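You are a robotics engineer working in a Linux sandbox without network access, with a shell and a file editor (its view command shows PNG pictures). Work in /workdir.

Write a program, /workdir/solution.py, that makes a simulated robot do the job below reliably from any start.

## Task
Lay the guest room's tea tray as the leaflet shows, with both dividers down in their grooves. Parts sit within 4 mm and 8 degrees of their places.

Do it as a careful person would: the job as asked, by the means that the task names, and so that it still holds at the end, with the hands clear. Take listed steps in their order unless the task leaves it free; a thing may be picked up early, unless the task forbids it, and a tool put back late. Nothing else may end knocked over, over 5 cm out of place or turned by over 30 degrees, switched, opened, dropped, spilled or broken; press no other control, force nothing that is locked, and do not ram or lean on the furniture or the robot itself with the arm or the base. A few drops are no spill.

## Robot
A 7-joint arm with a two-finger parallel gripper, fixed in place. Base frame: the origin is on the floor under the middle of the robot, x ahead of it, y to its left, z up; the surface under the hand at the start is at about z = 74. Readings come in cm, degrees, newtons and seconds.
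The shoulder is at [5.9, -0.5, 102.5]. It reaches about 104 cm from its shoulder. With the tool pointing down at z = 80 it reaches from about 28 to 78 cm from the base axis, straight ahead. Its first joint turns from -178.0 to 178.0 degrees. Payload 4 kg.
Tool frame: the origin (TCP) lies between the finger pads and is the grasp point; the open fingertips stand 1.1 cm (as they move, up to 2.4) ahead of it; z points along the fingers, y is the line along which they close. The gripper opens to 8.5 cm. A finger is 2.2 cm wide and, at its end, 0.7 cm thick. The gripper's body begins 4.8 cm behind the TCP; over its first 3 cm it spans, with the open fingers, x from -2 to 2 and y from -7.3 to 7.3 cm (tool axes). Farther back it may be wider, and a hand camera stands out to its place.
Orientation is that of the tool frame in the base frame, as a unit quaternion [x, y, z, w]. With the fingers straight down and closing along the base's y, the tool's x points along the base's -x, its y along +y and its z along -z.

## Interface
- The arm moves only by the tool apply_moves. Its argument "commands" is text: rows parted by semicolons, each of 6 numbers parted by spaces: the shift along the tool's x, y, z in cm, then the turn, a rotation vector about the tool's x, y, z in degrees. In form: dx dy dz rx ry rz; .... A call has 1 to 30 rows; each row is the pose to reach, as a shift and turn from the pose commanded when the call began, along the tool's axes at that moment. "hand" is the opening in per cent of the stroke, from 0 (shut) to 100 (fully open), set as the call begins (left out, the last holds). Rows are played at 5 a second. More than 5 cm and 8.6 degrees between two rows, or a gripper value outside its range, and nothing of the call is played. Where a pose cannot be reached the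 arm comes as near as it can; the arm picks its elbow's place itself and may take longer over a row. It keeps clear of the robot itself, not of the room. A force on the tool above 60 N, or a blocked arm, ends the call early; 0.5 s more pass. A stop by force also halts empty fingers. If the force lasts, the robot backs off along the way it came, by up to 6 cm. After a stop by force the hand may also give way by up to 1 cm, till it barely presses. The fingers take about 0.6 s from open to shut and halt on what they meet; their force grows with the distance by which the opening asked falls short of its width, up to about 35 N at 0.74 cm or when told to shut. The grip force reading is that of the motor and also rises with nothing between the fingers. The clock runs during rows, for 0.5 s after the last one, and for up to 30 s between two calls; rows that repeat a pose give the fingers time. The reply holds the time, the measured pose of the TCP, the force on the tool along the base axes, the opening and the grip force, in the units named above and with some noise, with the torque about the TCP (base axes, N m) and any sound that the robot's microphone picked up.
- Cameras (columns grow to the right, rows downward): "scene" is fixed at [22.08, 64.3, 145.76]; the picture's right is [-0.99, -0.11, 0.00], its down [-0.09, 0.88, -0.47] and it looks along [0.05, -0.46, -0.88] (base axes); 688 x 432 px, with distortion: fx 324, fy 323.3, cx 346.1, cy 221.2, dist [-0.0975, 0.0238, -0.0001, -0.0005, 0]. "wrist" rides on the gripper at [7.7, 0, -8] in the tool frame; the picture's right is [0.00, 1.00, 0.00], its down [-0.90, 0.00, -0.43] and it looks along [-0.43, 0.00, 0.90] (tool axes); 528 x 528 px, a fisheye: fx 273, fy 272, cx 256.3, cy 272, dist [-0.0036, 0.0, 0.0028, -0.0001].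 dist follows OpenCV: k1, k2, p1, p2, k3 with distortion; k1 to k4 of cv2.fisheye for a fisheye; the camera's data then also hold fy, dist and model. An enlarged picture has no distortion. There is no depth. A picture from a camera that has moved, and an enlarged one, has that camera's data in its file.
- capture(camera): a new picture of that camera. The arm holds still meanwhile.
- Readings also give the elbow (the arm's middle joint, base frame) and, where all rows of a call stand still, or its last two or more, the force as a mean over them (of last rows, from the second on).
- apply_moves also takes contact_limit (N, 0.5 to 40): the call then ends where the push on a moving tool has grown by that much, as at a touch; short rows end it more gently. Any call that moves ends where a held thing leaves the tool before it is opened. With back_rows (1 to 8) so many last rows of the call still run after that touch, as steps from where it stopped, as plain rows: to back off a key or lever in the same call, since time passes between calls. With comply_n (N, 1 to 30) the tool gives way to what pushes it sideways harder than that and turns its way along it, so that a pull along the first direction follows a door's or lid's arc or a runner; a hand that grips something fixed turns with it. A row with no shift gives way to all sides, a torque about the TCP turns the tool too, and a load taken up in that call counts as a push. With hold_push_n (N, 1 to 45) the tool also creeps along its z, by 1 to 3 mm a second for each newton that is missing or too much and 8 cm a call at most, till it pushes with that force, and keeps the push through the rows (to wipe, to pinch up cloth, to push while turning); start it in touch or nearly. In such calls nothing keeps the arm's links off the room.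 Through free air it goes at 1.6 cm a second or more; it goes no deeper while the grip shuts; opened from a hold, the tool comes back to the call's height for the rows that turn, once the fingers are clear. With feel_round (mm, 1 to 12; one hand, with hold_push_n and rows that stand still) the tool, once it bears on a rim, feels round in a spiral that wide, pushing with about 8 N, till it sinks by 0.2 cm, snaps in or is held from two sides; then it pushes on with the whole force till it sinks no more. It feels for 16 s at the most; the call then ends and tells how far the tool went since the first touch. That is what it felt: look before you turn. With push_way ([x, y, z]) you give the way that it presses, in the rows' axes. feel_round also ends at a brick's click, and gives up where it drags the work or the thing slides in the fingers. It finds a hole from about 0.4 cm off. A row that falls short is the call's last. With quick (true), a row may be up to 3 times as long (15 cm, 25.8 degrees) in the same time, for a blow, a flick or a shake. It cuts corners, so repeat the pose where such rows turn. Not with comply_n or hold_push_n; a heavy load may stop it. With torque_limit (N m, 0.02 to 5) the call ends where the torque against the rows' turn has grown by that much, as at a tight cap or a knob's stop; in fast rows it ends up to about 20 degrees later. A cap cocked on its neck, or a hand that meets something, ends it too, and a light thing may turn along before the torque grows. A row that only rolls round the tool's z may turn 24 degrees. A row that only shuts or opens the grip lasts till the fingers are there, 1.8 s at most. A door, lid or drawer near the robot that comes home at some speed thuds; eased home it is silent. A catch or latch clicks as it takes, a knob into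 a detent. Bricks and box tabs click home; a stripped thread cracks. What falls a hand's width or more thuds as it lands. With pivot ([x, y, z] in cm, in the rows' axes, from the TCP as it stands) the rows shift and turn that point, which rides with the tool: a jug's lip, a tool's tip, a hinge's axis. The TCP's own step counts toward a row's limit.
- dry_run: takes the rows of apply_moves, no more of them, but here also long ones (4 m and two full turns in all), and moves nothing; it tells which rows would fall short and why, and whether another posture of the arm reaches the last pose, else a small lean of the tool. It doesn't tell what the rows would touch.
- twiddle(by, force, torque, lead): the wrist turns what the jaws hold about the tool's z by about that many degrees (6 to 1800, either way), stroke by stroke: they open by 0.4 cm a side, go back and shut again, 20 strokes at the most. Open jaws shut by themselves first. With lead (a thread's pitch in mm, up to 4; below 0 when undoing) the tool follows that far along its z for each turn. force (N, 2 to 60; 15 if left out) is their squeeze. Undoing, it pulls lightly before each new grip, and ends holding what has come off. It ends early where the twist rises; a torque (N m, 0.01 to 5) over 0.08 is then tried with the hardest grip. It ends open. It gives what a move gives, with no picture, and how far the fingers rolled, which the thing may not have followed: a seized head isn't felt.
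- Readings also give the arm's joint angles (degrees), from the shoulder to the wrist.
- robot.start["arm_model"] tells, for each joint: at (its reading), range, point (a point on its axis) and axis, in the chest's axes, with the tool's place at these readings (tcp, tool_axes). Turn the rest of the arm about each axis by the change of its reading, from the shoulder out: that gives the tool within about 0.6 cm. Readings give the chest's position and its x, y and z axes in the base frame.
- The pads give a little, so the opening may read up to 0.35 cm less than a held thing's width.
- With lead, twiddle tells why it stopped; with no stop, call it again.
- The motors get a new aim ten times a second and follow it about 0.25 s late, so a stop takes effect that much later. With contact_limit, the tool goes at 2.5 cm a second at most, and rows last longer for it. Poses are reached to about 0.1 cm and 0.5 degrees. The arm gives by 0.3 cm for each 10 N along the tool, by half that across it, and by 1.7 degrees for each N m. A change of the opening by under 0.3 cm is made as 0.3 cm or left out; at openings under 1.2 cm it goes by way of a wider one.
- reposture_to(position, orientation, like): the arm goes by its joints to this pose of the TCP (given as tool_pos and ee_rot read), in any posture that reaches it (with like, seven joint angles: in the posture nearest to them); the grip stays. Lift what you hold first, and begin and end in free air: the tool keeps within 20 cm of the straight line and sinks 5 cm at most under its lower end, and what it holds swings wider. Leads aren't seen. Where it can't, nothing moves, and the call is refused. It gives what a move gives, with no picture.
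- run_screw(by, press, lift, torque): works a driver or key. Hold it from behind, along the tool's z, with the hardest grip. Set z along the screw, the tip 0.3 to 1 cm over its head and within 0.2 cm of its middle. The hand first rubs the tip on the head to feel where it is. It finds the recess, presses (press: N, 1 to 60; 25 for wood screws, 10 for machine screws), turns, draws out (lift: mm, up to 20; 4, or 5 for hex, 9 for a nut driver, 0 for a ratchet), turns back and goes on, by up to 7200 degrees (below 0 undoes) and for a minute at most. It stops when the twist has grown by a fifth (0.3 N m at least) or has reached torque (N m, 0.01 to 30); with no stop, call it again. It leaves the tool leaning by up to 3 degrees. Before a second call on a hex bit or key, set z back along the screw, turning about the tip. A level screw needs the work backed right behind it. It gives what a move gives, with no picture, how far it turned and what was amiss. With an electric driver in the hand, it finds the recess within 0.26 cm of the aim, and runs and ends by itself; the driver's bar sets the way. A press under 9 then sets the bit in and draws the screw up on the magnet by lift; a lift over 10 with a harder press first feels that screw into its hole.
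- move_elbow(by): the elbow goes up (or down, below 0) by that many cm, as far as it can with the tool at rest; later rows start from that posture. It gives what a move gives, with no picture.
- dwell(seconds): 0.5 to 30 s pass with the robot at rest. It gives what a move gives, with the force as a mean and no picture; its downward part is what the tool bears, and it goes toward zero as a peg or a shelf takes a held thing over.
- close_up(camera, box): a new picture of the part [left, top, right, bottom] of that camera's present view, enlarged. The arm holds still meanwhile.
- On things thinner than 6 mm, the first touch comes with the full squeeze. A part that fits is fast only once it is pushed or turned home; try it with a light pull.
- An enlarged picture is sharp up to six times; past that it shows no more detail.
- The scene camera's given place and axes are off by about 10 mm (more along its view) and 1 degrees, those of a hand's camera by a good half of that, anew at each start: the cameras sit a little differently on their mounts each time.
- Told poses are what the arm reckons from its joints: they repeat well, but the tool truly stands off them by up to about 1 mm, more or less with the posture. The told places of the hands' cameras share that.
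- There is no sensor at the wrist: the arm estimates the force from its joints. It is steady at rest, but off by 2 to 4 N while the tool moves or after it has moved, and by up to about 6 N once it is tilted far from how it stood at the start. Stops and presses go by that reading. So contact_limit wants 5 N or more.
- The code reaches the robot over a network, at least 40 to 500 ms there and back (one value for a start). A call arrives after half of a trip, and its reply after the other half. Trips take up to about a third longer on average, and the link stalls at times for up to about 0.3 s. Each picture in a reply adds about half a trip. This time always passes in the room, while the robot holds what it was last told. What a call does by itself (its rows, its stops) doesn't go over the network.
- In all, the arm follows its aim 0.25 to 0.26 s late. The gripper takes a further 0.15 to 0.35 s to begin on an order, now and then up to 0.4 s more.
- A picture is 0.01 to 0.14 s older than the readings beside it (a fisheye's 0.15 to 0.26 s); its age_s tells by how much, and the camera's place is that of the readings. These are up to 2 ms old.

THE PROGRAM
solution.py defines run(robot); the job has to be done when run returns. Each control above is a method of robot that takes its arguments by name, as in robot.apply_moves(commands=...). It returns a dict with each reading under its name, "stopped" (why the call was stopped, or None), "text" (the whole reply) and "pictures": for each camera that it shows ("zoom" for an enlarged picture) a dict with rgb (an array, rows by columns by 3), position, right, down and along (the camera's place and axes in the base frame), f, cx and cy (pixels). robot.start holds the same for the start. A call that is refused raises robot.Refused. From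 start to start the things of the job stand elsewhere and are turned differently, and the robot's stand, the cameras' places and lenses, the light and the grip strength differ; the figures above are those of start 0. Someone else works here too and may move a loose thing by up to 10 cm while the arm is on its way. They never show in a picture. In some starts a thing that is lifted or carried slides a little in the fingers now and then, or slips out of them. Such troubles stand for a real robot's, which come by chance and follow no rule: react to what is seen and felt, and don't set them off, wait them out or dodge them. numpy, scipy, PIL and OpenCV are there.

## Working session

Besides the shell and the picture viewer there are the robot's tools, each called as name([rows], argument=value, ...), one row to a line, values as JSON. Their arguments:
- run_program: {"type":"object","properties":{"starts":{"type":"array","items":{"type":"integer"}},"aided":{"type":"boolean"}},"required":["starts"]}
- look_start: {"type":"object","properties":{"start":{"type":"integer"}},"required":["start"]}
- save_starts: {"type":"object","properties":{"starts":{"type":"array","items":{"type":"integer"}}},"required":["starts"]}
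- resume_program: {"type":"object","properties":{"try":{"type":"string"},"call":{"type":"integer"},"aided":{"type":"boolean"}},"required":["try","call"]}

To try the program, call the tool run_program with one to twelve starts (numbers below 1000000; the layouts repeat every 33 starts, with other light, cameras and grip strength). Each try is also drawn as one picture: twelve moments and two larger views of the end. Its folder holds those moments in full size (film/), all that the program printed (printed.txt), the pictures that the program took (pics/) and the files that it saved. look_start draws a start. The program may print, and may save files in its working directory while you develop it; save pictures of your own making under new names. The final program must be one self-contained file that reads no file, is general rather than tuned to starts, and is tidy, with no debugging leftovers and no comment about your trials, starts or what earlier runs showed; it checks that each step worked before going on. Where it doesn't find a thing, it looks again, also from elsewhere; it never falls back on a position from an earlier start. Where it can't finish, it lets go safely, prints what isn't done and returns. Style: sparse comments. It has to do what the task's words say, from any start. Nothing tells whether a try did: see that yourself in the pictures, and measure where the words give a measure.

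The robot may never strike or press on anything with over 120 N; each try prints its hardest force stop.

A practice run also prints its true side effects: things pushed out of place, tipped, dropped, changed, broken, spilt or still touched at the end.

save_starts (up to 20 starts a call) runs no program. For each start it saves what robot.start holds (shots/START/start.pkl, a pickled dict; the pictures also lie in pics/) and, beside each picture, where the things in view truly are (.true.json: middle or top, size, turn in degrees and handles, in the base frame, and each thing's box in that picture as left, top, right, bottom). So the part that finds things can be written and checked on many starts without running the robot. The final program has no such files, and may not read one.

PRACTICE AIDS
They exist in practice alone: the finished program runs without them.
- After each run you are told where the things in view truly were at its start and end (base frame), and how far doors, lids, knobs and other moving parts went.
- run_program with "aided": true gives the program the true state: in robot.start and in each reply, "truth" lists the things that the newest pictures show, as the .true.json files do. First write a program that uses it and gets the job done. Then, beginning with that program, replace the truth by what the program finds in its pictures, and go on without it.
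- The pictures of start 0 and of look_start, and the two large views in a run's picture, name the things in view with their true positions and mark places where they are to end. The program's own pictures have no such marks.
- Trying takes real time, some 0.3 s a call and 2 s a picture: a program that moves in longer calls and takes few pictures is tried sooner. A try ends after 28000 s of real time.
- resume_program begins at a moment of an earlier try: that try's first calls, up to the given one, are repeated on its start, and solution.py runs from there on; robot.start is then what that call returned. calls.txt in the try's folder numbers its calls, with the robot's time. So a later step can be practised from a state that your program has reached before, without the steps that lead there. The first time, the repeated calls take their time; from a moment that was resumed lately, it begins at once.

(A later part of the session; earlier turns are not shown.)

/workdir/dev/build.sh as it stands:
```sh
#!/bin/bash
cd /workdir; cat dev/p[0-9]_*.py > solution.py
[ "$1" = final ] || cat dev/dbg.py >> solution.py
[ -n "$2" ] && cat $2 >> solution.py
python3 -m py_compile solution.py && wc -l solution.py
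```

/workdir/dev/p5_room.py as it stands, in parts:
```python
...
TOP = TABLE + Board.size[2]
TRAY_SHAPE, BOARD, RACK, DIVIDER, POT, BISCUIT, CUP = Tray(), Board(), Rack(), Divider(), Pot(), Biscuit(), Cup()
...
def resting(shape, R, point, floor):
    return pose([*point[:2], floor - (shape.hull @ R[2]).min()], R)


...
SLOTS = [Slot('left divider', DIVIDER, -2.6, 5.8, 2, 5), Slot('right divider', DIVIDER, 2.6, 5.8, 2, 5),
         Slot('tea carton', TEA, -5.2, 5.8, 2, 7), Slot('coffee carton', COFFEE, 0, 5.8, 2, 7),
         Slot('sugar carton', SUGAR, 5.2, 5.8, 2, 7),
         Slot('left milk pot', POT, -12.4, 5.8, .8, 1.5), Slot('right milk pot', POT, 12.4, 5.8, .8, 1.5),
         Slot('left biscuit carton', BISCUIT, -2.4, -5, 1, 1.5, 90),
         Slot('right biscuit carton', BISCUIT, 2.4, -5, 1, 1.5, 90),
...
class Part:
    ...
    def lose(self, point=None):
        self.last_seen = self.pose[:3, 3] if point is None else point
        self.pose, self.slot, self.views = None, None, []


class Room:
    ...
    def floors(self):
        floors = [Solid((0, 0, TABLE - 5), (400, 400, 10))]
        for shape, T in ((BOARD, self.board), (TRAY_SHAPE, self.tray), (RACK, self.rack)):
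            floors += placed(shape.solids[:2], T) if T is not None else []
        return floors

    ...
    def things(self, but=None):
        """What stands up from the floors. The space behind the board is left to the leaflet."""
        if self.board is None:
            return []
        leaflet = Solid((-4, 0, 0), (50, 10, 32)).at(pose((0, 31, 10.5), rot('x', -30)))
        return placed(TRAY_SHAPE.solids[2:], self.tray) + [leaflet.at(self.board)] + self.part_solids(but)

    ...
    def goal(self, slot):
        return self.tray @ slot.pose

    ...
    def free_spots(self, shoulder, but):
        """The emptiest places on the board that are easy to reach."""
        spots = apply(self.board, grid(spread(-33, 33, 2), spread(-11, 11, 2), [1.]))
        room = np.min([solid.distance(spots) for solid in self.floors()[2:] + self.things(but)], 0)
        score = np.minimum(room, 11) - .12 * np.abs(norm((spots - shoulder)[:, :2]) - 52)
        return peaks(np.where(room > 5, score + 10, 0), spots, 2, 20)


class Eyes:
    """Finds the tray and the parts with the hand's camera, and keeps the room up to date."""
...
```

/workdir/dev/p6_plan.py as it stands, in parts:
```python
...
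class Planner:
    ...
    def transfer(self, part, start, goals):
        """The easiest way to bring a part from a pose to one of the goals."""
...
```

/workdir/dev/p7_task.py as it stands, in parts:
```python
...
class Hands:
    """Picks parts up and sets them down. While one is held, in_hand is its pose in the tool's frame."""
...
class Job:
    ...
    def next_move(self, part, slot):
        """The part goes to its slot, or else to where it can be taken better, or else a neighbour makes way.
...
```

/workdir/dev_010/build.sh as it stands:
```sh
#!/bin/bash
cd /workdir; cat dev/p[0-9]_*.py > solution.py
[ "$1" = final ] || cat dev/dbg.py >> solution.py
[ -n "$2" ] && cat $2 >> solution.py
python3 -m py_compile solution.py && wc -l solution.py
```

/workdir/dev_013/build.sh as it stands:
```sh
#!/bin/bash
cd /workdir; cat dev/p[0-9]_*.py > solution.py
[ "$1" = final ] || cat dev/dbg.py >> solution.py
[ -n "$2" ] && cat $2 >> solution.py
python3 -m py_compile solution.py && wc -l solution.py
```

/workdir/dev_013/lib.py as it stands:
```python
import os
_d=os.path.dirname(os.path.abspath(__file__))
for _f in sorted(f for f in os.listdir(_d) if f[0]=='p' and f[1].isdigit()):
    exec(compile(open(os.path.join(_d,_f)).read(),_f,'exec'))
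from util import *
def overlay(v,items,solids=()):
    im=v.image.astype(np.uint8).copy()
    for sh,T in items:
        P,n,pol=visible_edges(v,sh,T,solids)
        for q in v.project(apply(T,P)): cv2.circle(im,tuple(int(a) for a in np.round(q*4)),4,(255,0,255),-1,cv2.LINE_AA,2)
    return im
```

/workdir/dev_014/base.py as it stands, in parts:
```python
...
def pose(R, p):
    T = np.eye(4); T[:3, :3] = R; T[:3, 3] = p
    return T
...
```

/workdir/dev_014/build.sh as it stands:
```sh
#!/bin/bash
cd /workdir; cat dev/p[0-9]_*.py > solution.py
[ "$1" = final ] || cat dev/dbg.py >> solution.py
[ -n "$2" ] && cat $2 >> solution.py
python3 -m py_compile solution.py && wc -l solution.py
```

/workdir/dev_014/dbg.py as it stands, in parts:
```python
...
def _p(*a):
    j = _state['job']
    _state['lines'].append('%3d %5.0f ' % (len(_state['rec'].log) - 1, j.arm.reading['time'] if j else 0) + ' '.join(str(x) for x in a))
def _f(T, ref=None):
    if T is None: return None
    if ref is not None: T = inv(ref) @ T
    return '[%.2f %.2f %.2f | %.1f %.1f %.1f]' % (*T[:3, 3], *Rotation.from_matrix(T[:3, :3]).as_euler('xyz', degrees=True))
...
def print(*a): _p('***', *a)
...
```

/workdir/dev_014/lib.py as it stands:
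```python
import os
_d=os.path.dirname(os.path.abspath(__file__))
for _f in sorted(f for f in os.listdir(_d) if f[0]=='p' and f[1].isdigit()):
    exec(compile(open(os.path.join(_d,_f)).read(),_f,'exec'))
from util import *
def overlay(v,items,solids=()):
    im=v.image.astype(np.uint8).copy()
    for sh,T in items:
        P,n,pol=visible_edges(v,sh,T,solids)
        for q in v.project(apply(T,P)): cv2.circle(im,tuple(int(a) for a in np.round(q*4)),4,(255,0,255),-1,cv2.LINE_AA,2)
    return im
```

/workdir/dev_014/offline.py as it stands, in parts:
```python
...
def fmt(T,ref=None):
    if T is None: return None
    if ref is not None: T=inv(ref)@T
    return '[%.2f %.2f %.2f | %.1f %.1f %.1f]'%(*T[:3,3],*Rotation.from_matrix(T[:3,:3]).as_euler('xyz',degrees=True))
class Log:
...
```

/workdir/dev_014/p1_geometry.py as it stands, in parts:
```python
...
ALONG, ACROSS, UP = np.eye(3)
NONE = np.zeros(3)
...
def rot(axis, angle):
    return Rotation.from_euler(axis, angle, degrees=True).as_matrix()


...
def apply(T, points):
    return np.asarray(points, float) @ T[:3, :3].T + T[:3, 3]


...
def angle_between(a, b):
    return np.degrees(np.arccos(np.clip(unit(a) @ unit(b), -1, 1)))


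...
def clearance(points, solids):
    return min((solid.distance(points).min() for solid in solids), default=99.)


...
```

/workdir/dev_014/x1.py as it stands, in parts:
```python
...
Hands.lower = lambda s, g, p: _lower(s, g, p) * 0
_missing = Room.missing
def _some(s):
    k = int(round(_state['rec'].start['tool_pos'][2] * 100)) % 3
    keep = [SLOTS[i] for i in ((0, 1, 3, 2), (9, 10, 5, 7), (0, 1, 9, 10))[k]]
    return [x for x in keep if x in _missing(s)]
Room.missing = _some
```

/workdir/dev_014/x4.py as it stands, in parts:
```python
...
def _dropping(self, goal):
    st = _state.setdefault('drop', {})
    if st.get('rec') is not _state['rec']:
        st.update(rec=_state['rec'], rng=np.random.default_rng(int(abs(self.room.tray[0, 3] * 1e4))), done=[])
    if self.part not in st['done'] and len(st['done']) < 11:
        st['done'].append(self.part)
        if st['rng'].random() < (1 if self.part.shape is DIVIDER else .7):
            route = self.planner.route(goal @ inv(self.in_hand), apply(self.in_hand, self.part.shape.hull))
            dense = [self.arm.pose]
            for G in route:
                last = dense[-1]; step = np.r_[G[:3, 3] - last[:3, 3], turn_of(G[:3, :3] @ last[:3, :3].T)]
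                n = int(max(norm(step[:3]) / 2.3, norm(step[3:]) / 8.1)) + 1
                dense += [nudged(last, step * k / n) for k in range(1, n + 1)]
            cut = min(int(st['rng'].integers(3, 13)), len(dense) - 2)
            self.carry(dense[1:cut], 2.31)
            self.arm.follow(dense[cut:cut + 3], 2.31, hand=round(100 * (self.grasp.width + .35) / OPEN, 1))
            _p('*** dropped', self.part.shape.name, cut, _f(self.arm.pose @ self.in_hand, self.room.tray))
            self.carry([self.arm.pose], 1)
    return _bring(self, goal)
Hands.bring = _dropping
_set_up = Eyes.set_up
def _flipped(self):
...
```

```bash
cd /workdir/dev; cat > /tmp/pl3.py <<'E'
import sys; sys.path.insert(0,'/workdir/dev')
from offline import *
rng=np.random.default_rng(int(sys.argv[1])); t0=time.time()
def real(T):
    if T[2,2]>.9: return T
    k=0 if T[2,1]>0 else 1
    ax=T[:3,2]; h=np.degrees(np.arctan2(ax[1],ax[0]))+90
    R=rot('z',h)@rot('x',88.4)@rot('z',(-22.3,202.3)[k])
    return pose([*T[:2,3],TOP+2.72],R)
g=Log('014_start45'); g.L=g.L[:1]; r=g.room; j=g.job
print(resting(CUP,CUP.rests[1][0],NONE,0)[2,3])
while time.time()-t0<200:
    k=rng.choice([9,10])
    for i,p in enumerate(r.parts): p.pose,p.slot=(r.goal(SLOTS[i]),SLOTS[i]) if i!=k else (None,None)
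    part=r.parts[k]
    while True:
        at=apply(r.tray,[rng.uniform(-34,34),rng.uniform(-18,10),0])
        T=real(resting(CUP,rot('z',rng.uniform(0,360))@CUP.rests[rng.integers(1,3)][0],at,TOP))
        if clearance(apply(T,CUP.hull),r.things(part)+r.floors()[2:])>.1: break
    part.pose=T; s=fmt(T,r.tray)
    for _ in range(4):
        try: p,plan,direct=j.next_move(part,SLOTS[k])
        except Trouble: s+=' NONE'; break
        A,B=part.pose@plan.grasp.pose,plan.goal@plan.grasp.pose
        s+=' -> %s c%.0f/%.0f lean %.0f %.0f'%('in' if direct else 'up' if plan.goal[2,2]>.9 else 'lying',plan.cost,plan.grasp.cost,angle_between(A[:3,2],-UP),angle_between(B[:3,2],-UP))
        if direct: break
        part.pose=real(plan.goal)
    print(s,flush=True)
E
python3 /tmp/pl3.py 1 > /tmp/o1.txt & python3 /tmp/pl3.py 2 > /tmp/o2.txt; wait; cat /tmp/o1.txt /tmp/o2.txt
```

```text
2.8016029981198503
[30.63 -13.96 2.72 | -88.3 22.3 -152.9] -> up c150/45 lean 29 60 -> in c6/0 lean 0 0
[3.37 -17.23 2.72 | -88.3 22.3 136.8] -> lying c385/27 lean 8 9 -> up c145/45 lean 29 60 -> in c2/0 lean 0 0
[-24.89 -6.71 2.72 | 88.3 22.3 117.5] -> up c169/45 lean 29 60 -> in c2/0 lean 0 0
[32.69 8.93 2.72 | 88.3 22.3 -54.8] -> up c155/45 lean 29 60 -> in c5/0 lean 0 0
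[-26.12 -0.54 2.72 | -88.3 22.3 145.2] -> up c148/45 lean 29 60 -> in c4/0 lean 0 0
[28.38 -16.89 2.72 | -88.3 22.3 55.8] -> up c147/45 lean 29 60 -> in c2/0 lean 0 0
[-29.76 -0.04 2.72 | 88.3 22.3 -8.8] -> up c154/45 lean 29 60 -> in c5/0 lean 0 0
[20.56 -12.64 2.72 | 88.3 22.3 73.6] -> up c148/45 lean 29 60 -> in c4/0 lean 0 0
[24.57 6.54 2.72 | -88.3 22.3 35.4] -> lying c387/27 lean 8 9 -> up c149/45 lean 29 60 -> in c4/0 lean 0 0
[-33.52 0.08 2.72 | 88.3 22.3 -56.6] NONE
[31.53 -13.79 2.72 | -88.3 22.3 39.2] -> up c149/45 lean 29 60 -> in c4/0 lean 0 0
[-22.81 -7.50 2.72 | -88.3 22.3 -20.4] -> lying c386/27 lean 8 9 -> up c150/45 lean 29 60 -> in c6/0 lean 0 0
[-21.86 -6.90 2.72 | -88.3 22.3 -132.3] -> up c158/45 lean 29 60 -> in c6/0 lean 0 0
[-5.36 -15.03 2.72 | 88.3 22.3 -87.8] -> up c184/45 lean 29 60 -> in c5/0 lean 0 0
[24.98 -0.30 2.72 | 88.3 22.3 -24.1] -> up c204/41 lean 36 60 -> in c2/0 lean 0 0
[-16.53 -15.95 2.72 | 88.3 22.3 137.1] -> up c149/45 lean 29 60 -> in c4/0 lean 0 0
[13.46 -14.40 2.72 | -88.3 22.3 1.0] -> up c150/45 lean 29 60 -> in c3/0 lean 0 0
[23.10 2.34 2.72 | 88.3 22.3 175.6] -> lying c388/27 lean 8 9 -> up c147/45 lean 29 60 -> in c3/0 lean 0 0
[32.07 3.69 2.72 | -88.3 22.3 150.4] -> up c200/45 lean 29 60 -> in c2/0 lean 0 0
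[-28.76 -4.32 2.72 | -88.3 22.3 -57.8] -> lying c386/27 lean 8 9 -> in c161/41 lean 61 30
[32.28 -0.49 2.72 | -88.3 22.3 115.3] -> up c151/45 lean 29 60 -> in c2/0 lean 0 0
[33.20 3.23 2.72 | 88.3 22.3 173.8] -> lying c410/45 lean 12 12 -> up c149/45 lean 29 60 -> in c5/0 lean 0 0
[-32.86 -4.18 2.72 | -88.3 22.3 -144.7] -> up c200/45 lean 29 60 -> in c2/0 lean 0 0
[-32.86 -9.50 2.72 | -88.3 22.3 -134.8] -> up c205/41 lean 36 60 -> in c2/0 lean 0 0
[23.74 -1.04 2.72 | 88.3 22.3 -25.6] -> lying c386/27 lean 8 9 -> up c146/45 lean 29 60 -> in c3/0 lean 0 0
[19.83 -1.06 2.72 | 88.3 22.3 -5.7] -> lying c387/27 lean 8 9 -> up c145/45 lean 29 60 -> in c2/0 lean 0 0
[18.62 -3.18 2.72 | -88.3 22.3 85.7] -> up c160/45 lean 29 60 -> in c4/0 lean 0 0
[30.74 -13.68 2.72 | 88.3 22.3 -132.0] -> up c147/45 lean 29 60 -> in c3/0 lean 0 0
[-30.87 -13.10 2.72 | -88.3 22.3 -65.4] -> up c146/45 lean 29 60 -> in c3/0 lean 0 0
[-32.46 -14.69 2.72 | 88.3 22.3 173.9] -> up c156/41 lean 36 60 -> in c2/0 lean 0 0
[7.24 -17.05 2.72 | -88.3 22.3 20.2] -> up c149/45 lean 29 60 -> in c2/0 lean 0 0
[-23.37 -7.20 2.72 | 88.3 22.3 51.4] -> lying c385/27 lean 8 9 -> up c145/45 lean 29 60 -> in c2/0 lean 0 0
[-12.47 -17.40 2.72 | -88.3 22.3 163.0] -> lying c385/27 lean 8 9 -> up c145/45 lean 29 60 -> in c2/0 lean 0 0
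[-11.03 -14.30 2.72 | 88.3 22.3 -176.5] -> lying c389/27 lean 8 9 -> up c149/45 lean 29 60 -> in c5/0 lean 0 0
2.8016029981198503
[-23.80 -5.89 2.72 | -88.3 22.3 106.5] -> up c148/45 lean 29 60 -> in c4/0 lean 0 0
[-21.27 -8.31 2.72 | 88.3 22.3 -131.8] -> lying c387/27 lean 8 9 -> up c147/45 lean 29 60 -> in c3/0 lean 0 0
[23.75 0.04 2.72 | -88.3 22.3 11.9] -> lying c388/27 lean 8 9 -> up c149/45 lean 29 60 -> in c4/0 lean 0 0
[-27.15 -16.92 2.72 | 88.3 22.3 -63.1] -> up c149/45 lean 29 60 -> in c5/0 lean 0 0
[27.05 5.39 2.72 | 88.3 22.3 -177.1] -> lying c410/45 lean 12 12 -> up c149/45 lean 29 60 -> in c5/0 lean 0 0
[-20.66 -13.19 2.72 | -88.3 22.3 -69.2] -> up c233/45 lean 29 60 -> in c2/0 lean 0 0
[-26.34 -17.44 2.72 | 88.3 22.3 -15.9] -> up c150/45 lean 29 60 -> in c5/0 lean 0 0
[29.74 3.01 2.72 | -88.3 22.3 72.4] -> up c146/45 lean 29 60 -> in c2/0 lean 0 0
[29.05 3.97 2.72 | 88.3 22.3 48.9] -> up c145/45 lean 29 60 -> in c2/0 lean 0 0
[-33.33 5.17 2.72 | 88.3 22.3 84.0] -> up c148/45 lean 29 60 -> in c4/0 lean 0 0
[32.77 -5.52 2.72 | 88.3 22.3 158.9] -> lying c388/27 lean 8 9 -> up c149/45 lean 29 60 -> in c5/0 lean 0 0
[-33.54 -13.86 2.72 | -88.3 22.3 -58.9] -> up c149/45 lean 29 60 -> in c6/0 lean 0 0
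[31.41 -16.34 2.72 | -88.3 22.3 -59.2] -> lying c387/27 lean 8 9 -> up c150/45 lean 29 60 -> in c6/0 lean 0 0
[18.40 -16.21 2.72 | -88.3 22.3 -67.9] -> up c148/45 lean 29 60 -> in c3/0 lean 0 0
[19.98 -16.52 2.72 | -88.3 22.3 -142.9] -> up c149/45 lean 29 60 -> in c6/0 lean 0 0
[-28.14 -10.86 2.72 | 88.3 22.3 -92.3] -> lying c386/27 lean 8 9 -> up c149/45 lean 29 60 -> in c5/0 lean 0 0
[27.67 0.79 2.72 | 88.3 22.3 118.1] -> lying c387/27 lean 8 9 -> up c149/45 lean 29 60 -> in c4/0 lean 0 0
[31.81 8.43 2.72 | 88.3 22.3 132.3] -> lying c419/23 lean 24 25 -> up c147/45 lean 29 60 -> in c3/0 lean 0 0
[26.61 -11.24 2.72 | -88.3 22.3 -79.3] -> lying c386/27 lean 8 9 -> up c147/45 lean 29 60 -> in c3/0 lean 0 0
[32.14 -10.50 2.72 | -88.3 22.3 -41.0] -> lying c388/27 lean 8 9 -> up c150/45 lean 29 60 -> in c6/0 lean 0 0
[-23.56 -3.50 2.72 | 88.3 22.3 -71.8] -> lying c385/27 lean 8 9 -> up c148/45 lean 29 60 -> in c5/0 lean 0 0
[28.13 2.63 2.72 | -88.3 22.3 -176.9] -> up c158/45 lean 29 60 -> in c6/0 lean 0 0
[-20.69 -16.16 2.72 | 88.3 22.3 -17.2] -> up c149/45 lean 29 60 -> in c3/0 lean 0 0
[-33.05 4.10 2.72 | -88.3 22.3 127.6] -> in c173/41 lean 61 30
[16.67 -16.82 2.72 | 88.3 22.3 -63.9] -> up c150/45 lean 29 60 -> in c5/0 lean 0 0
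[26.70 8.78 2.72 | 88.3 22.3 105.5] -> lying c408/23 lean 23 24 -> up c147/45 lean 29 60 -> in c2/0 lean 0 0
```

```bash
cd /workdir; python3 - <<'E'
s=open('dev/x4.py').read()
s=s[:s.index("_set_up = Eyes.set_up")]
s=s.replace("if self.part not in st['done'] and len(st['done']) < 11:","if self.part.shape is DIVIDER and st['done'].count(self.part) < 1:").replace("integers(3, 13)","integers(2, 11)")
s+='''
_missing = Room.missing
Room.missing = lambda self: [s for s in _missing(self) if s.shape in (DIVIDER, CUP)]
_next = Job.next_move
def _lying(self, part, slot):
    if part.shape is CUP and not getattr(part, 'tipped', False):
        rng = np.random.default_rng(int(abs(self.room.tray[0, 3] * 1e4)) + SLOTS.index(slot))
        if not hasattr(part, 'goals'):
            spots = self.room.free_spots(self.arm.shoulder, part)
            part.goals = [resting(CUP, rot('z', rng.uniform(0, 360)) @ CUP.rests[rng.integers(1, 3)][0], spots[rng.integers(len(spots))], TOP) for _ in range(30)]
        for G in part.goals:
            plan = self.planner.transfer(part, part.pose, [G])
            if plan.grasp is not None:
                _p('*** tipping', _f(G, self.room.tray))
                return part, plan, False
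    return _next(self, part, slot)
Job.next_move = _lying
_release = Hands.release
def _rel(self):
    part = self.part; _release(self)
    if part.shape is CUP and not getattr(part, 'tipped', False):
        part.tipped = True; part.lose()
Hands.release = _rel
'''
open('dev/x5.py','w').write(s)
E
bash dev/build.sh dev dev/x5.py
```

```text
1885 solution.py
```

run_program(starts=[33,34,37,38,39,41,43,45], aided=true)

```text
start 33: the program ran to its end; ended at 1359 s after 382 calls; force stops 0; side effects: none; picture: runs/015_start33/film.png
truly, at the start (base frame, cm): divider middle [25.6, 57.1, 78.0], turned -45.0 degrees; small cup middle [16.9, 47.0, 78.1], turned 130.0 degrees; milk pot middle [30.0, 62.4, 76.2], turned -114.0 degrees; biscuit carton middle [18.1, 63.8, 75.8], turned 60.0 degrees; divider middle [28.1, 54.6, 78.0], turned -45.0 degrees; small cup middle [60.5, 22.0, 78.1], turned -75.0 degrees; milk pot middle [43.9, 8.4, 76.2], turned 64.0 degrees; biscuit carton middle [52.0, 4.0, 75.8], turned 94.0 degrees; tea stick carton middle [57.2, 9.1, 79.3], turned 23.0 degrees; coffee stick carton middle [12.2, 57.5, 79.3], turned -50.0 degrees; sugar stick carton middle [54.2, 16.5, 79.3], turned 57.0 degrees; tea tray middle [37.5, 34.6, 77.4], turned -45.0 degrees; blue work board middle [35.7, 32.9, 75.4], turned -45.0 degrees; tea tray leaflet middle [60.0, 55.2, 87.3], turned -41.0 degrees
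truly, at the end (base frame, cm): divider middle [43.4, 36.8, 79.4], turned 135.0 degrees; small cup middle [25.8, 39.5, 79.2], turned 135.0 degrees; milk pot middle [30.0, 62.4, 76.2], turned -114.0 degrees; biscuit carton middle [18.1, 63.8, 75.8], turned 60.0 degrees; divider middle [39.8, 40.6, 79.4], turned -45.0 degrees; small cup middle [38.4, 23.3, 78.5], turned -3.0 degrees; milk pot middle [43.9, 8.4, 76.2], turned 64.0 degrees; biscuit carton middle [52.0, 4.0, 75.8], turned 94.0 degrees; tea stick carton middle [57.2, 9.1, 79.3], turned 23.0 degrees; coffee stick carton middle [12.2, 57.5, 79.3], turned -50.0 degrees; sugar stick carton middle [54.2, 16.5, 79.3], turned 57.0 degrees; tea tray middle [37.5, 34.6, 77.4], turned -45.0 degrees; blue work board middle [35.7, 32.9, 75.4], turned -45.0 degrees; tea tray leaflet middle [60.0, 55.2, 87.3], turned -41.0 degrees; towel middle [80.6, 25.0, 76.4], its own corners [[85.0, 35.2, 74.3], [90.0, 25.0, 74.3], [82.2, 12.7, 76.9], [74.5, 33.0, 74.5]], 24% lying open
*** tipping [-26.98 -13.44 2.81 | -90.0 21.0 95.2]
137   284 *** left cup: the cup is no longer there
149   319 *** left cup: the cup is no longer there
170   391 *** left cup: the cup slipped out
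198   462 *** tipping [-26.98 -13.44 2.81 | -90.0 21.0 98.2]
228   541 *** right cup: the cup slipped out
254   670 *** right cup: no cup was found
266   755 *** right cup: the cup is no longer there
291   875 *** right cup: no cup was found
303   944 *** right cup: the cup is no longer there
328  1072 *** right cup: no cup was found
347  1181 *** right cup: no cup was found
366  1290 *** right cup: no cup was found
375  1345 *** right cup: something has been moved
382  1359 *** Not done: right cup

start 34: the program ran to its end; ended at 1204 s after 440 calls; force stops 0; side effects: none; picture: runs/015_start34/film.png
truly, at the start (base frame, cm): divider middle [29.1, 60.7, 78.0], turned -45.0 degrees; small cup middle [21.3, 53.1, 78.1], turned -58.0 degrees; milk pot middle [36.8, 61.9, 76.2], turned -37.0 degrees; biscuit carton middle [24.8, 28.4, 75.8], turned 176.0 degrees; divider middle [31.7, 58.1, 78.0], turned -45.0 degrees; small cup middle [64.1, 25.6, 78.1], turned -75.0 degrees; milk pot middle [45.6, 10.5, 76.2], turned -37.0 degrees; biscuit carton middle [54.9, 5.2, 75.8], turned -170.0 degrees; tea stick carton middle [60.6, 12.1, 79.3], turned 69.0 degrees; coffee stick carton middle [11.2, 46.7, 79.3], turned 84.0 degrees; sugar stick carton middle [66.9, 14.6, 79.3], turned -37.0 degrees; blue work board middle [39.2, 36.4, 75.4], turned -45.0 degrees; tea tray middle [41.0, 38.2, 77.4], turned -45.0 degrees
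truly, at the end (base frame, cm): divider middle [46.9, 40.3, 79.4], turned -45.0 degrees; small cup middle [45.9, 26.6, 79.2], turned -44.0 degrees; milk pot middle [36.8, 61.9, 76.2], turned -37.0 degrees; biscuit carton middle [24.8, 28.4, 75.8], turned 176.0 degrees; divider middle [43.3, 44.1, 79.4], turned -45.0 degrees; small cup middle [18.3, 57.0, 77.0], turned -102.0 degrees; milk pot middle [45.6, 10.5, 76.2], turned -37.0 degrees; biscuit carton middle [54.9, 5.2, 75.8], turned -170.0 degrees; tea stick carton middle [60.6, 12.1, 79.3], turned 69.0 degrees; coffee stick carton middle [11.2, 46.7, 79.3], turned 84.0 degrees; sugar stick carton middle [66.9, 14.6, 79.3], turned -37.0 degrees; tea tray middle [41.0, 38.2, 77.4], turned -45.0 degrees; blue work board middle [39.2, 36.4, 75.4], turned -45.0 degrees; tea tray leaflet middle [62.0, 61.5, 87.3], turned -49.0 degrees; towel middle [84.2, 28.6, 76.4], its own corners [[88.5, 38.7, 74.3], [93.5, 28.6, 74.3], [85.7, 16.3, 76.9], [78.0, 36.6, 74.5]], 24% lying open
2   453 *** left cup: something has been moved
214   506 *** left cup: the cup is no longer there
223   553 *** tipping [-33.00 -3.56 2.79 | -90.0 21.0 -67.9]
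248   613 *** right cup: something has been moved
260   666 *** right cup: the cup is no longer there
272   728 *** right cup: the cup is no longer there
281   775 *** right cup: something has been moved
293   824 *** right cup: the cup is no longer there
302   872 *** right cup: something has been moved
314   916 *** left cup: the cup is no longer there
326   971 *** left cup: the cup is no longer there
384  1082 *** left cup: the cup does not go down
390  1101 *** right cup: the cup is no longer there
440  1204 *** Not done: left cup

start 37: the program ran to its end; ended at 705 s after 279 calls; force stops 0; side effects: none; picture: runs/015_start37/film.png
truly, at the start (base frame, cm): divider middle [32.7, 50.1, 78.0], turned -45.0 degrees; small cup middle [38.0, 8.3, 78.1], turned 101.0 degrees; milk pot middle [6.8, 46.9, 75.7], turned -151.0 degrees; biscuit carton middle [16.1, 38.0, 75.8], turned 54.0 degrees; divider middle [35.2, 47.5, 78.0], turned -45.0 degrees; small cup middle [72.7, 13.9, 78.1], turned 40.0 degrees; milk pot middle [50.5, 0.7, 76.2], turned 157.0 degrees; biscuit carton middle [57.9, -3.9, 75.8], turned -127.0 degrees; tea stick carton middle [62.6, 3.1, 79.3], turned 27.0 degrees; coffee stick carton middle [26.2, 39.2, 79.3], turned 107.0 degrees; sugar stick carton middle [56.9, 9.5, 79.3], turned -39.0 degrees; tea tray middle [44.5, 27.6, 77.4], turned -45.0 degrees; blue work board middle [42.8, 25.8, 75.4], turned -45.0 degrees; tea tray leaflet middle [59.7, 53.2, 87.3], turned -39.0 degrees
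truly, at the end (base frame, cm): divider middle [50.5, 29.8, 79.4], turned 135.0 degrees; small cup middle [49.4, 16.0, 79.2], turned -45.0 degrees; milk pot middle [6.8, 46.9, 75.7], turned -151.0 degrees; biscuit carton middle [16.1, 38.0, 75.8], turned 54.0 degrees; divider middle [46.8, 33.6, 79.4], turned -45.0 degrees; small cup middle [33.0, 32.4, 79.2], turned 135.0 degrees; milk pot middle [50.5, 0.7, 76.2], turned 157.0 degrees; biscuit carton middle [57.9, -3.9, 75.8], turned -127.0 degrees; tea stick carton middle [62.6, 3.1, 79.3], turned 27.0 degrees; coffee stick carton middle [26.2, 39.2, 79.3], turned 107.0 degrees; sugar stick carton middle [56.9, 9.5, 79.3], turned -39.0 degrees; tea tray middle [44.5, 27.6, 77.4], turned -45.0 degrees; blue work board middle [42.8, 25.8, 75.4], turned -45.0 degrees; tea tray leaflet middle [59.7, 53.2, 87.3], turned -39.0 degrees; towel middle [87.7, 18.0, 76.4], its own corners [[92.1, 28.1, 74.3], [97.0, 17.9, 74.3], [89.3, 5.6, 76.9], [81.5, 26.0, 74.5]], 24% lying open
 divider 6 [-12.67 6.69 8.55 | -0.1 -0.1 179.9]
 29    77 *** left divider: the divider slipped out
 65   154 *** dropped divider 5 [-16.03 6.95 6.71 | 0.2 0.2 179.9]
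 67   156 *** right divider: the divider slipped out
 82   190 *** right divider: the divider was not caught
 97   219 *** right divider: the divider was not caught
126   282 *** tipping [21.02 4.44 2.79 | -90.0 21.0 73.5]
149   342 *** tipping [33.03 8.43 2.79 | -90.0 21.0 174.5]
153   355 *** tipping [33.03 8.43 2.79 | -90.0 21.0 73.5]
157   366 *** tipping [33.03 8.43 2.79 | -90.0 21.0 174.5]
182   462 *** left cup: the cup is no longer there
246   637 *** right cup: the cup is no longer there
279   705 *** The tray is laid.

start 38: the program ran to its end; ended at 1166 s after 398 calls; force stops 0; side effects: none; picture: runs/015_start38/film.png
truly, at the start (base frame, cm): divider middle [39.7, 50.1, 78.0], turned -45.0 degrees; small cup middle [30.8, 21.8, 78.1], turned -12.0 degrees; milk pot middle [27.4, 55.9, 76.2], turned 135.0 degrees; biscuit carton middle [18.1, 39.0, 75.8], turned -70.0 degrees; divider middle [42.3, 47.5, 78.0], turned -45.0 degrees; small cup middle [75.5, 14.2, 78.1], turned -11.0 degrees; milk pot middle [56.9, 3.2, 76.2], turned -45.0 degrees; biscuit carton middle [68.7, -2.5, 75.8], turned -24.0 degrees; tea stick carton middle [72.8, 4.2, 79.3], turned -49.0 degrees; coffee stick carton middle [28.1, 67.0, 75.7], turned 115.0 degrees; sugar stick carton middle [64.1, 7.1, 79.3], turned 47.0 degrees; blue work board middle [49.9, 25.8, 75.4], turned -45.0 degrees; tea tray middle [51.6, 27.6, 77.4], turned -45.0 degrees
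truly, at the end (base frame, cm): divider middle [57.5, 29.8, 79.4], turned -45.0 degrees; small cup middle [27.3, 41.1, 78.1], turned -132.0 degrees; milk pot middle [27.4, 55.9, 76.2], turned 135.0 degrees; biscuit carton middle [24.4, 47.0, 75.8], turned -90.0 degrees; divider middle [53.8, 33.5, 79.4], turned -45.0 degrees; small cup middle [27.1, 34.6, 77.0], turned 94.0 degrees; milk pot middle [56.9, 3.2, 76.2], turned -45.0 degrees; biscuit carton middle [68.7, -2.5, 75.8], turned -24.0 degrees; tea stick carton middle [72.8, 4.2, 79.3], turned -49.0 degrees; coffee stick carton middle [28.1, 67.0, 75.7], turned 115.0 degrees; sugar stick carton middle [64.1, 7.1, 79.3], turned 47.0 degrees; tea tray middle [51.6, 27.6, 77.4], turned -45.0 degrees; blue work board middle [49.9, 25.8, 75.4], turned -45.0 degrees; tea tray leaflet middle [70.2, 53.7, 87.3], turned -31.0 degrees; towel middle [94.8, 18.0, 76.4], its own corners [[99.2, 28.1, 74.3], [104.1, 17.9, 74.3], [96.3, 5.6, 76.9], [88.6, 26.0, 74.5]], 24% lying open
e
172   435 *** left cup: the cup is no longer there
191   507 *** left cup: the cup is no longer there
209   575 *** left cup: the cup is no longer there
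218   622 *** tipping [-20.95 -13.52 2.81 | 90.0 21.0 140.1]
241   679 *** right cup: something has been moved
256   746 *** right cup: something has been moved
265   788 *** right cup: something has been moved
283   864 *** right cup: the cup is no longer there
298   934 *** right cup: something has been moved
373  1109 *** right cup: the cup cannot be taken where it lies
382  1130 *** right cup: the cup cannot be taken where it lies
391  1153 *** right cup: the cup cannot be taken where it lies
398  1166 *** Not done: left cup, right cup

start 39: the program ran to its end; ended at 367 s after 149 calls; force stops 0; side effects: none; picture: runs/015_start39/film.png
truly, at the start (base frame, cm): divider middle [36.2, 53.6, 78.0], turned -45.0 degrees; small cup middle [15.9, 41.4, 78.1], turned -25.0 degrees; milk pot middle [28.5, 29.8, 76.2], turned 169.0 degrees; biscuit carton middle [39.5, 61.7, 75.6], turned -155.0 degrees; divider middle [38.7, 51.1, 78.0], turned -45.0 degrees; small cup middle [74.7, 15.8, 78.1], turned 155.0 degrees; milk pot middle [53.4, 6.7, 76.2], turned -45.0 degrees; biscuit carton middle [57.8, 1.6, 75.8], turned 1.0 degrees; tea stick carton middle [65.3, 6.7, 79.3], turned 117.0 degrees; coffee stick carton middle [19.7, 56.2, 79.3], turned -130.0 degrees; sugar stick carton middle [58.6, 11.2, 79.3], turned -63.0 degrees; tea tray middle [48.1, 31.1, 77.4], turned -45.0 degrees; blue work board middle [46.3, 29.3, 75.4], turned -45.0 degrees
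truly, at the end (base frame, cm): divider middle [54.0, 33.4, 79.4], turned -45.0 degrees; small cup middle [66.6, 17.9, 78.1], turned 0.0 degrees; milk pot middle [28.5, 29.8, 76.2], turned 169.0 degrees; biscuit carton middle [39.5, 61.7, 75.6], turned -155.0 degrees; divider middle [50.3, 37.0, 79.4], turned -45.0 degrees; small cup middle [36.4, 36.0, 79.2], turned 136.0 degrees; milk pot middle [53.4, 6.7, 76.2], turned -45.0 degrees; biscuit carton middle [57.8, 1.6, 75.8], turned 1.0 degrees; tea stick carton middle [65.3, 6.7, 79.3], turned 117.0 degrees; coffee stick carton middle [19.7, 56.2, 79.3], turned -130.0 degrees; sugar stick carton middle [58.6, 11.2, 79.3], turned -63.0 degrees; tea tray middle [48.1, 31.1, 77.4], turned -45.0 degrees; blue work board middle [46.3, 29.3, 75.4], turned -45.0 degrees; tea tray leaflet middle [72.0, 50.0, 87.3], turned -36.0 degrees
eyes.inspect(part, slot)
    ~~~~~~~~~~~~^^^^^^^^^^^^
  File "solution.py", line 1799, in new
    t = _tm.process_time(); r = old(self, *a, **k); after(self, r, _tm.process_time() - t, *a); return r
                                ~~~^^^^^^^^^^^^^^^
  File "solution.py", line 1347, in inspect
    goal = min((goal @ pose(R=R) for R in shape.alike), key=lambda T: norm((T - part.pose).ravel()))
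  File "solution.py", line 1347, in <lambda>
    goal = min((goal @ pose(R=R) for R in shape.alike), key=lambda T: norm((T - part.pose).ravel()))
                                                                            ~~^~~~~~~~~~~
TypeError: unsupported operand type(s) for -: 'float' and 'NoneType'

start 41: the program ran to its end; ended at 499 s after 188 calls; force stops 0; side effects: none; picture: runs/015_start41/film.png
truly, at the start (base frame, cm): divider middle [43.3, 53.6, 78.0], turned -45.0 degrees; small cup middle [37.0, 22.3, 78.1], turned -82.0 degrees; milk pot middle [35.2, 59.7, 76.2], turned 164.0 degrees; biscuit carton middle [21.1, 42.4, 75.8], turned 80.0 degrees; divider middle [45.8, 51.1, 78.0], turned -45.0 degrees; small cup middle [84.4, 13.1, 78.1], turned 120.0 degrees; milk pot middle [61.8, 3.8, 76.2], turned 73.0 degrees; biscuit carton middle [71.8, 0.3, 75.8], turned -124.0 degrees; tea stick carton middle [72.6, 15.5, 79.3], turned 59.0 degrees; coffee stick carton middle [28.8, 33.3, 79.3], turned 30.0 degrees; sugar stick carton middle [65.1, 10.8, 79.3], turned -113.0 degrees
truly, at the end (base frame, cm): divider middle [61.2, 33.4, 79.4], turned -45.0 degrees; small cup middle [43.5, 36.1, 79.2], turned 133.0 degrees; milk pot middle [35.2, 59.7, 76.2], turned 164.0 degrees; biscuit carton middle [21.1, 42.4, 75.8], turned 80.0 degrees; divider middle [57.5, 37.2, 79.4], turned -45.0 degrees; small cup middle [59.9, 19.5, 79.2], turned -46.0 degrees; milk pot middle [61.8, 3.8, 76.2], turned 74.0 degrees; biscuit carton middle [71.8, 0.3, 75.8], turned -124.0 degrees; tea stick carton middle [72.6, 15.5, 79.3], turned 59.0 degrees; coffee stick carton middle [28.8, 33.3, 79.3], turned 30.0 degrees; sugar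 stick carton middle [65.1, 10.8, 79.3], turned -113.0 degrees; tea tray middle [55.2, 31.1, 77.4], turned -45.0 degrees; blue work board middle [53.4, 29.3, 75.4], turned -45.0 degrees; tea tray leaflet middle [75.3, 52.5, 87.3], turned -46.0 degrees; towel middle [98.3, 21.5, 76.4], its own corners [[102.7, 31.7, 74.3], [107.6, 21.5, 74.3], [99.9, 9.2, 76.9], [92.1, 29.5, 74.5]], 24% lying open
 28    83 *** dropped divider 3 [-16.72 7.17 7.06 | -0.0 -0.2 179.8]
 30    86 *** left divider: the divider slipped out
 68   178 *** dropped divider 2 [-22.25 7.46 7.24 | 0.0 -0.0 179.9]
 70   180 *** right divider: the divider slipped out
 99   248 *** tipping [-24.96 -5.51 2.82 | 90.0 21.0 -63.5]
142   370 *** tipping [-24.96 -5.51 2.82 | 90.0 21.0 -57.2]
188   499 *** The tray is laid.

start 43: the program ran to its end; ended at 371 s after 155 calls; force stops 0; side effects: none; picture: runs/015_start43/film.png
truly, at the start (base frame, cm): divider middle [46.8, 57.1, 78.0], turned -45.0 degrees; small cup middle [32.6, 41.4, 78.1], turned -13.0 degrees; milk pot middle [41.9, 28.7, 76.2], turned -128.0 degrees; biscuit carton middle [25.0, 55.9, 75.8], turned -127.0 degrees; divider middle [49.4, 54.6, 78.0], turned -45.0 degrees; small cup middle [88.3, 17.0, 78.1], turned -108.0 degrees; milk pot middle [66.6, 10.6, 76.2], turned 22.0 degrees; biscuit carton middle [74.9, 4.3, 75.8], turned -7.0 degrees; tea stick carton middle [78.3, 12.4, 79.3], turned -72.0 degrees; coffee stick carton middle [42.1, 48.4, 79.3], turned 149.0 degrees; sugar stick carton middle [71.1, 16.6, 79.3], turned -39.0 degrees; blue work board middle [56.9, 32.9, 75.4], turned -45.0 degrees; tea tray middle [58.7, 34.6, 77.4], turned -45.0 degrees
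truly, at the end (base frame, cm): divider middle [64.6, 36.9, 79.4], turned -45.0 degrees; small cup middle [47.2, 39.6, 79.2], turned 133.0 degrees; milk pot middle [41.9, 28.7, 76.2], turned -128.0 degrees; biscuit carton middle [25.0, 55.9, 75.8], turned -127.0 degrees; divider middle [60.9, 40.5, 79.4], turned -45.0 degrees; small cup middle [63.5, 23.0, 79.2], turned -46.0 degrees; milk pot middle [66.6, 10.6, 76.2], turned 22.0 degrees; biscuit carton middle [74.9, 4.3, 75.8], turned -7.0 degrees; tea stick carton middle [78.3, 12.4, 79.3], turned -72.0 degrees; coffee stick carton middle [42.1, 48.4, 79.3], turned 149.0 degrees; sugar stick carton middle [71.1, 16.6, 79.3], turned -39.0 degrees; tea tray middle [58.7, 34.6, 77.4], turned -45.0 degrees; blue work board middle [56.9, 32.9, 75.4], turned -45.0 degrees; tea tray leaflet middle [77.4, 60.6, 87.3], turned -38.0 degrees; towel middle [101.8, 25.0, 76.4], its own corners [[106.2, 35.2, 74.3], [111.2, 25.0, 74.3], [103.4, 12.7, 76.9], [95.7, 33.0, 74.5]], 24% lying open
eyes.inspect(part, slot)
    ~~~~~~~~~~~~^^^^^^^^^^^^
  File "solution.py", line 1799, in new
    t = _tm.process_time(); r = old(self, *a, **k); after(self, r, _tm.process_time() - t, *a); return r
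                                ~~~^^^^^^^^^^^^^^^
  File "solution.py", line 1347, in inspect
    goal = min((goal @ pose(R=R) for R in shape.alike), key=lambda T: norm((T - part.pose).ravel()))
  File "solution.py", line 1347, in <lambda>
    goal = min((goal @ pose(R=R) for R in shape.alike), key=lambda T: norm((T - part.pose).ravel()))
                                                                            ~~^~~~~~~~~~~
TypeError: unsupported operand type(s) for -: 'float' and 'NoneType'

start 45: the program ran to its end; ended at 776 s after 332 calls; force stops 0; side effects: none; picture: runs/015_start45/film.png
truly, at the start (base frame, cm): divider middle [36.2, 67.7, 78.0], turned -45.0 degrees; small cup middle [35.6, 33.0, 78.1], turned -34.0 degrees; milk pot middle [23.3, 60.3, 76.2], turned 64.0 degrees; biscuit carton middle [8.1, 61.8, 75.6], turned 18.0 degrees; divider middle [38.7, 65.2, 78.0], turned -45.0 degrees; small cup middle [71.1, 32.6, 78.1], turned -75.0 degrees; milk pot middle [58.6, 20.3, 76.2], turned -131.0 degrees; biscuit carton middle [59.8, 9.6, 75.8], turned 162.0 degrees; tea stick carton middle [54.4, 15.3, 79.3], turned 121.0 degrees; coffee stick carton middle [18.6, 48.6, 79.3], turned 104.0 degrees; sugar stick carton middle [64.8, 25.0, 79.3], turned -53.0 degrees; blue work board middle [46.3, 43.5, 75.4], turned -45.0 degrees; tea tray middle [48.1, 45.3, 77.4], turned -45.0 degrees
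truly, at the end (base frame, cm): divider middle [50.4, 51.3, 79.4], turned 136.0 degrees; small cup middle [52.9, 33.6, 79.2], turned -45.0 degrees; milk pot middle [66.1, 16.6, 76.2], turned 3.0 degrees; biscuit carton middle [8.1, 61.8, 75.6], turned 18.0 degrees; divider middle [54.1, 47.5, 79.4], turned -45.0 degrees; small cup middle [36.5, 50.2, 79.2], turned 135.0 degrees; milk pot middle [58.6, 20.3, 76.2], turned -131.0 degrees; biscuit carton middle [59.8, 9.6, 75.8], turned 162.0 degrees; tea stick carton middle [54.4, 15.3, 79.3], turned 121.0 degrees; coffee stick carton middle [22.3, 66.0, 79.3], turned 135.0 degrees; sugar stick carton middle [64.8, 25.0, 79.3], turned -53.0 degrees; tea tray middle [48.1, 45.3, 77.4], turned -45.0 degrees; blue work board middle [46.3, 43.5, 75.4], turned -45.0 degrees; tea tray leaflet middle [62.3, 74.0, 87.3], turned -53.0 degrees; towel middle [91.2, 35.6, 76.4], its own corners [[95.6, 45.8, 74.3], [100.6, 35.6, 74.3], [92.8, 23.3, 76.9], [85.1, 43.7, 74.5]], 24% lying open
 27    66 *** dropped divider 7 [-11.60 6.70 9.36 | -0.0 -0.0 -179.8]
 29    69 *** left divider: the divider slipped out
 61   139 *** dropped divider 4 [-18.44 7.02 7.16 | -0.0 -0.1 -179.8]
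 63   142 *** left divider: the divider slipped out
 81   196 *** left divider: the divider slipped out
165   373 *** tipping [18.98 -13.52 2.80 | 90.0 21.0 -46.5]
186   428 *** tipping [32.99 8.48 2.80 | -90.0 21.0 -169.9]
282   673 *** left divider: the divider cannot be taken where it lies
332   775 *** The tray is laid.
```

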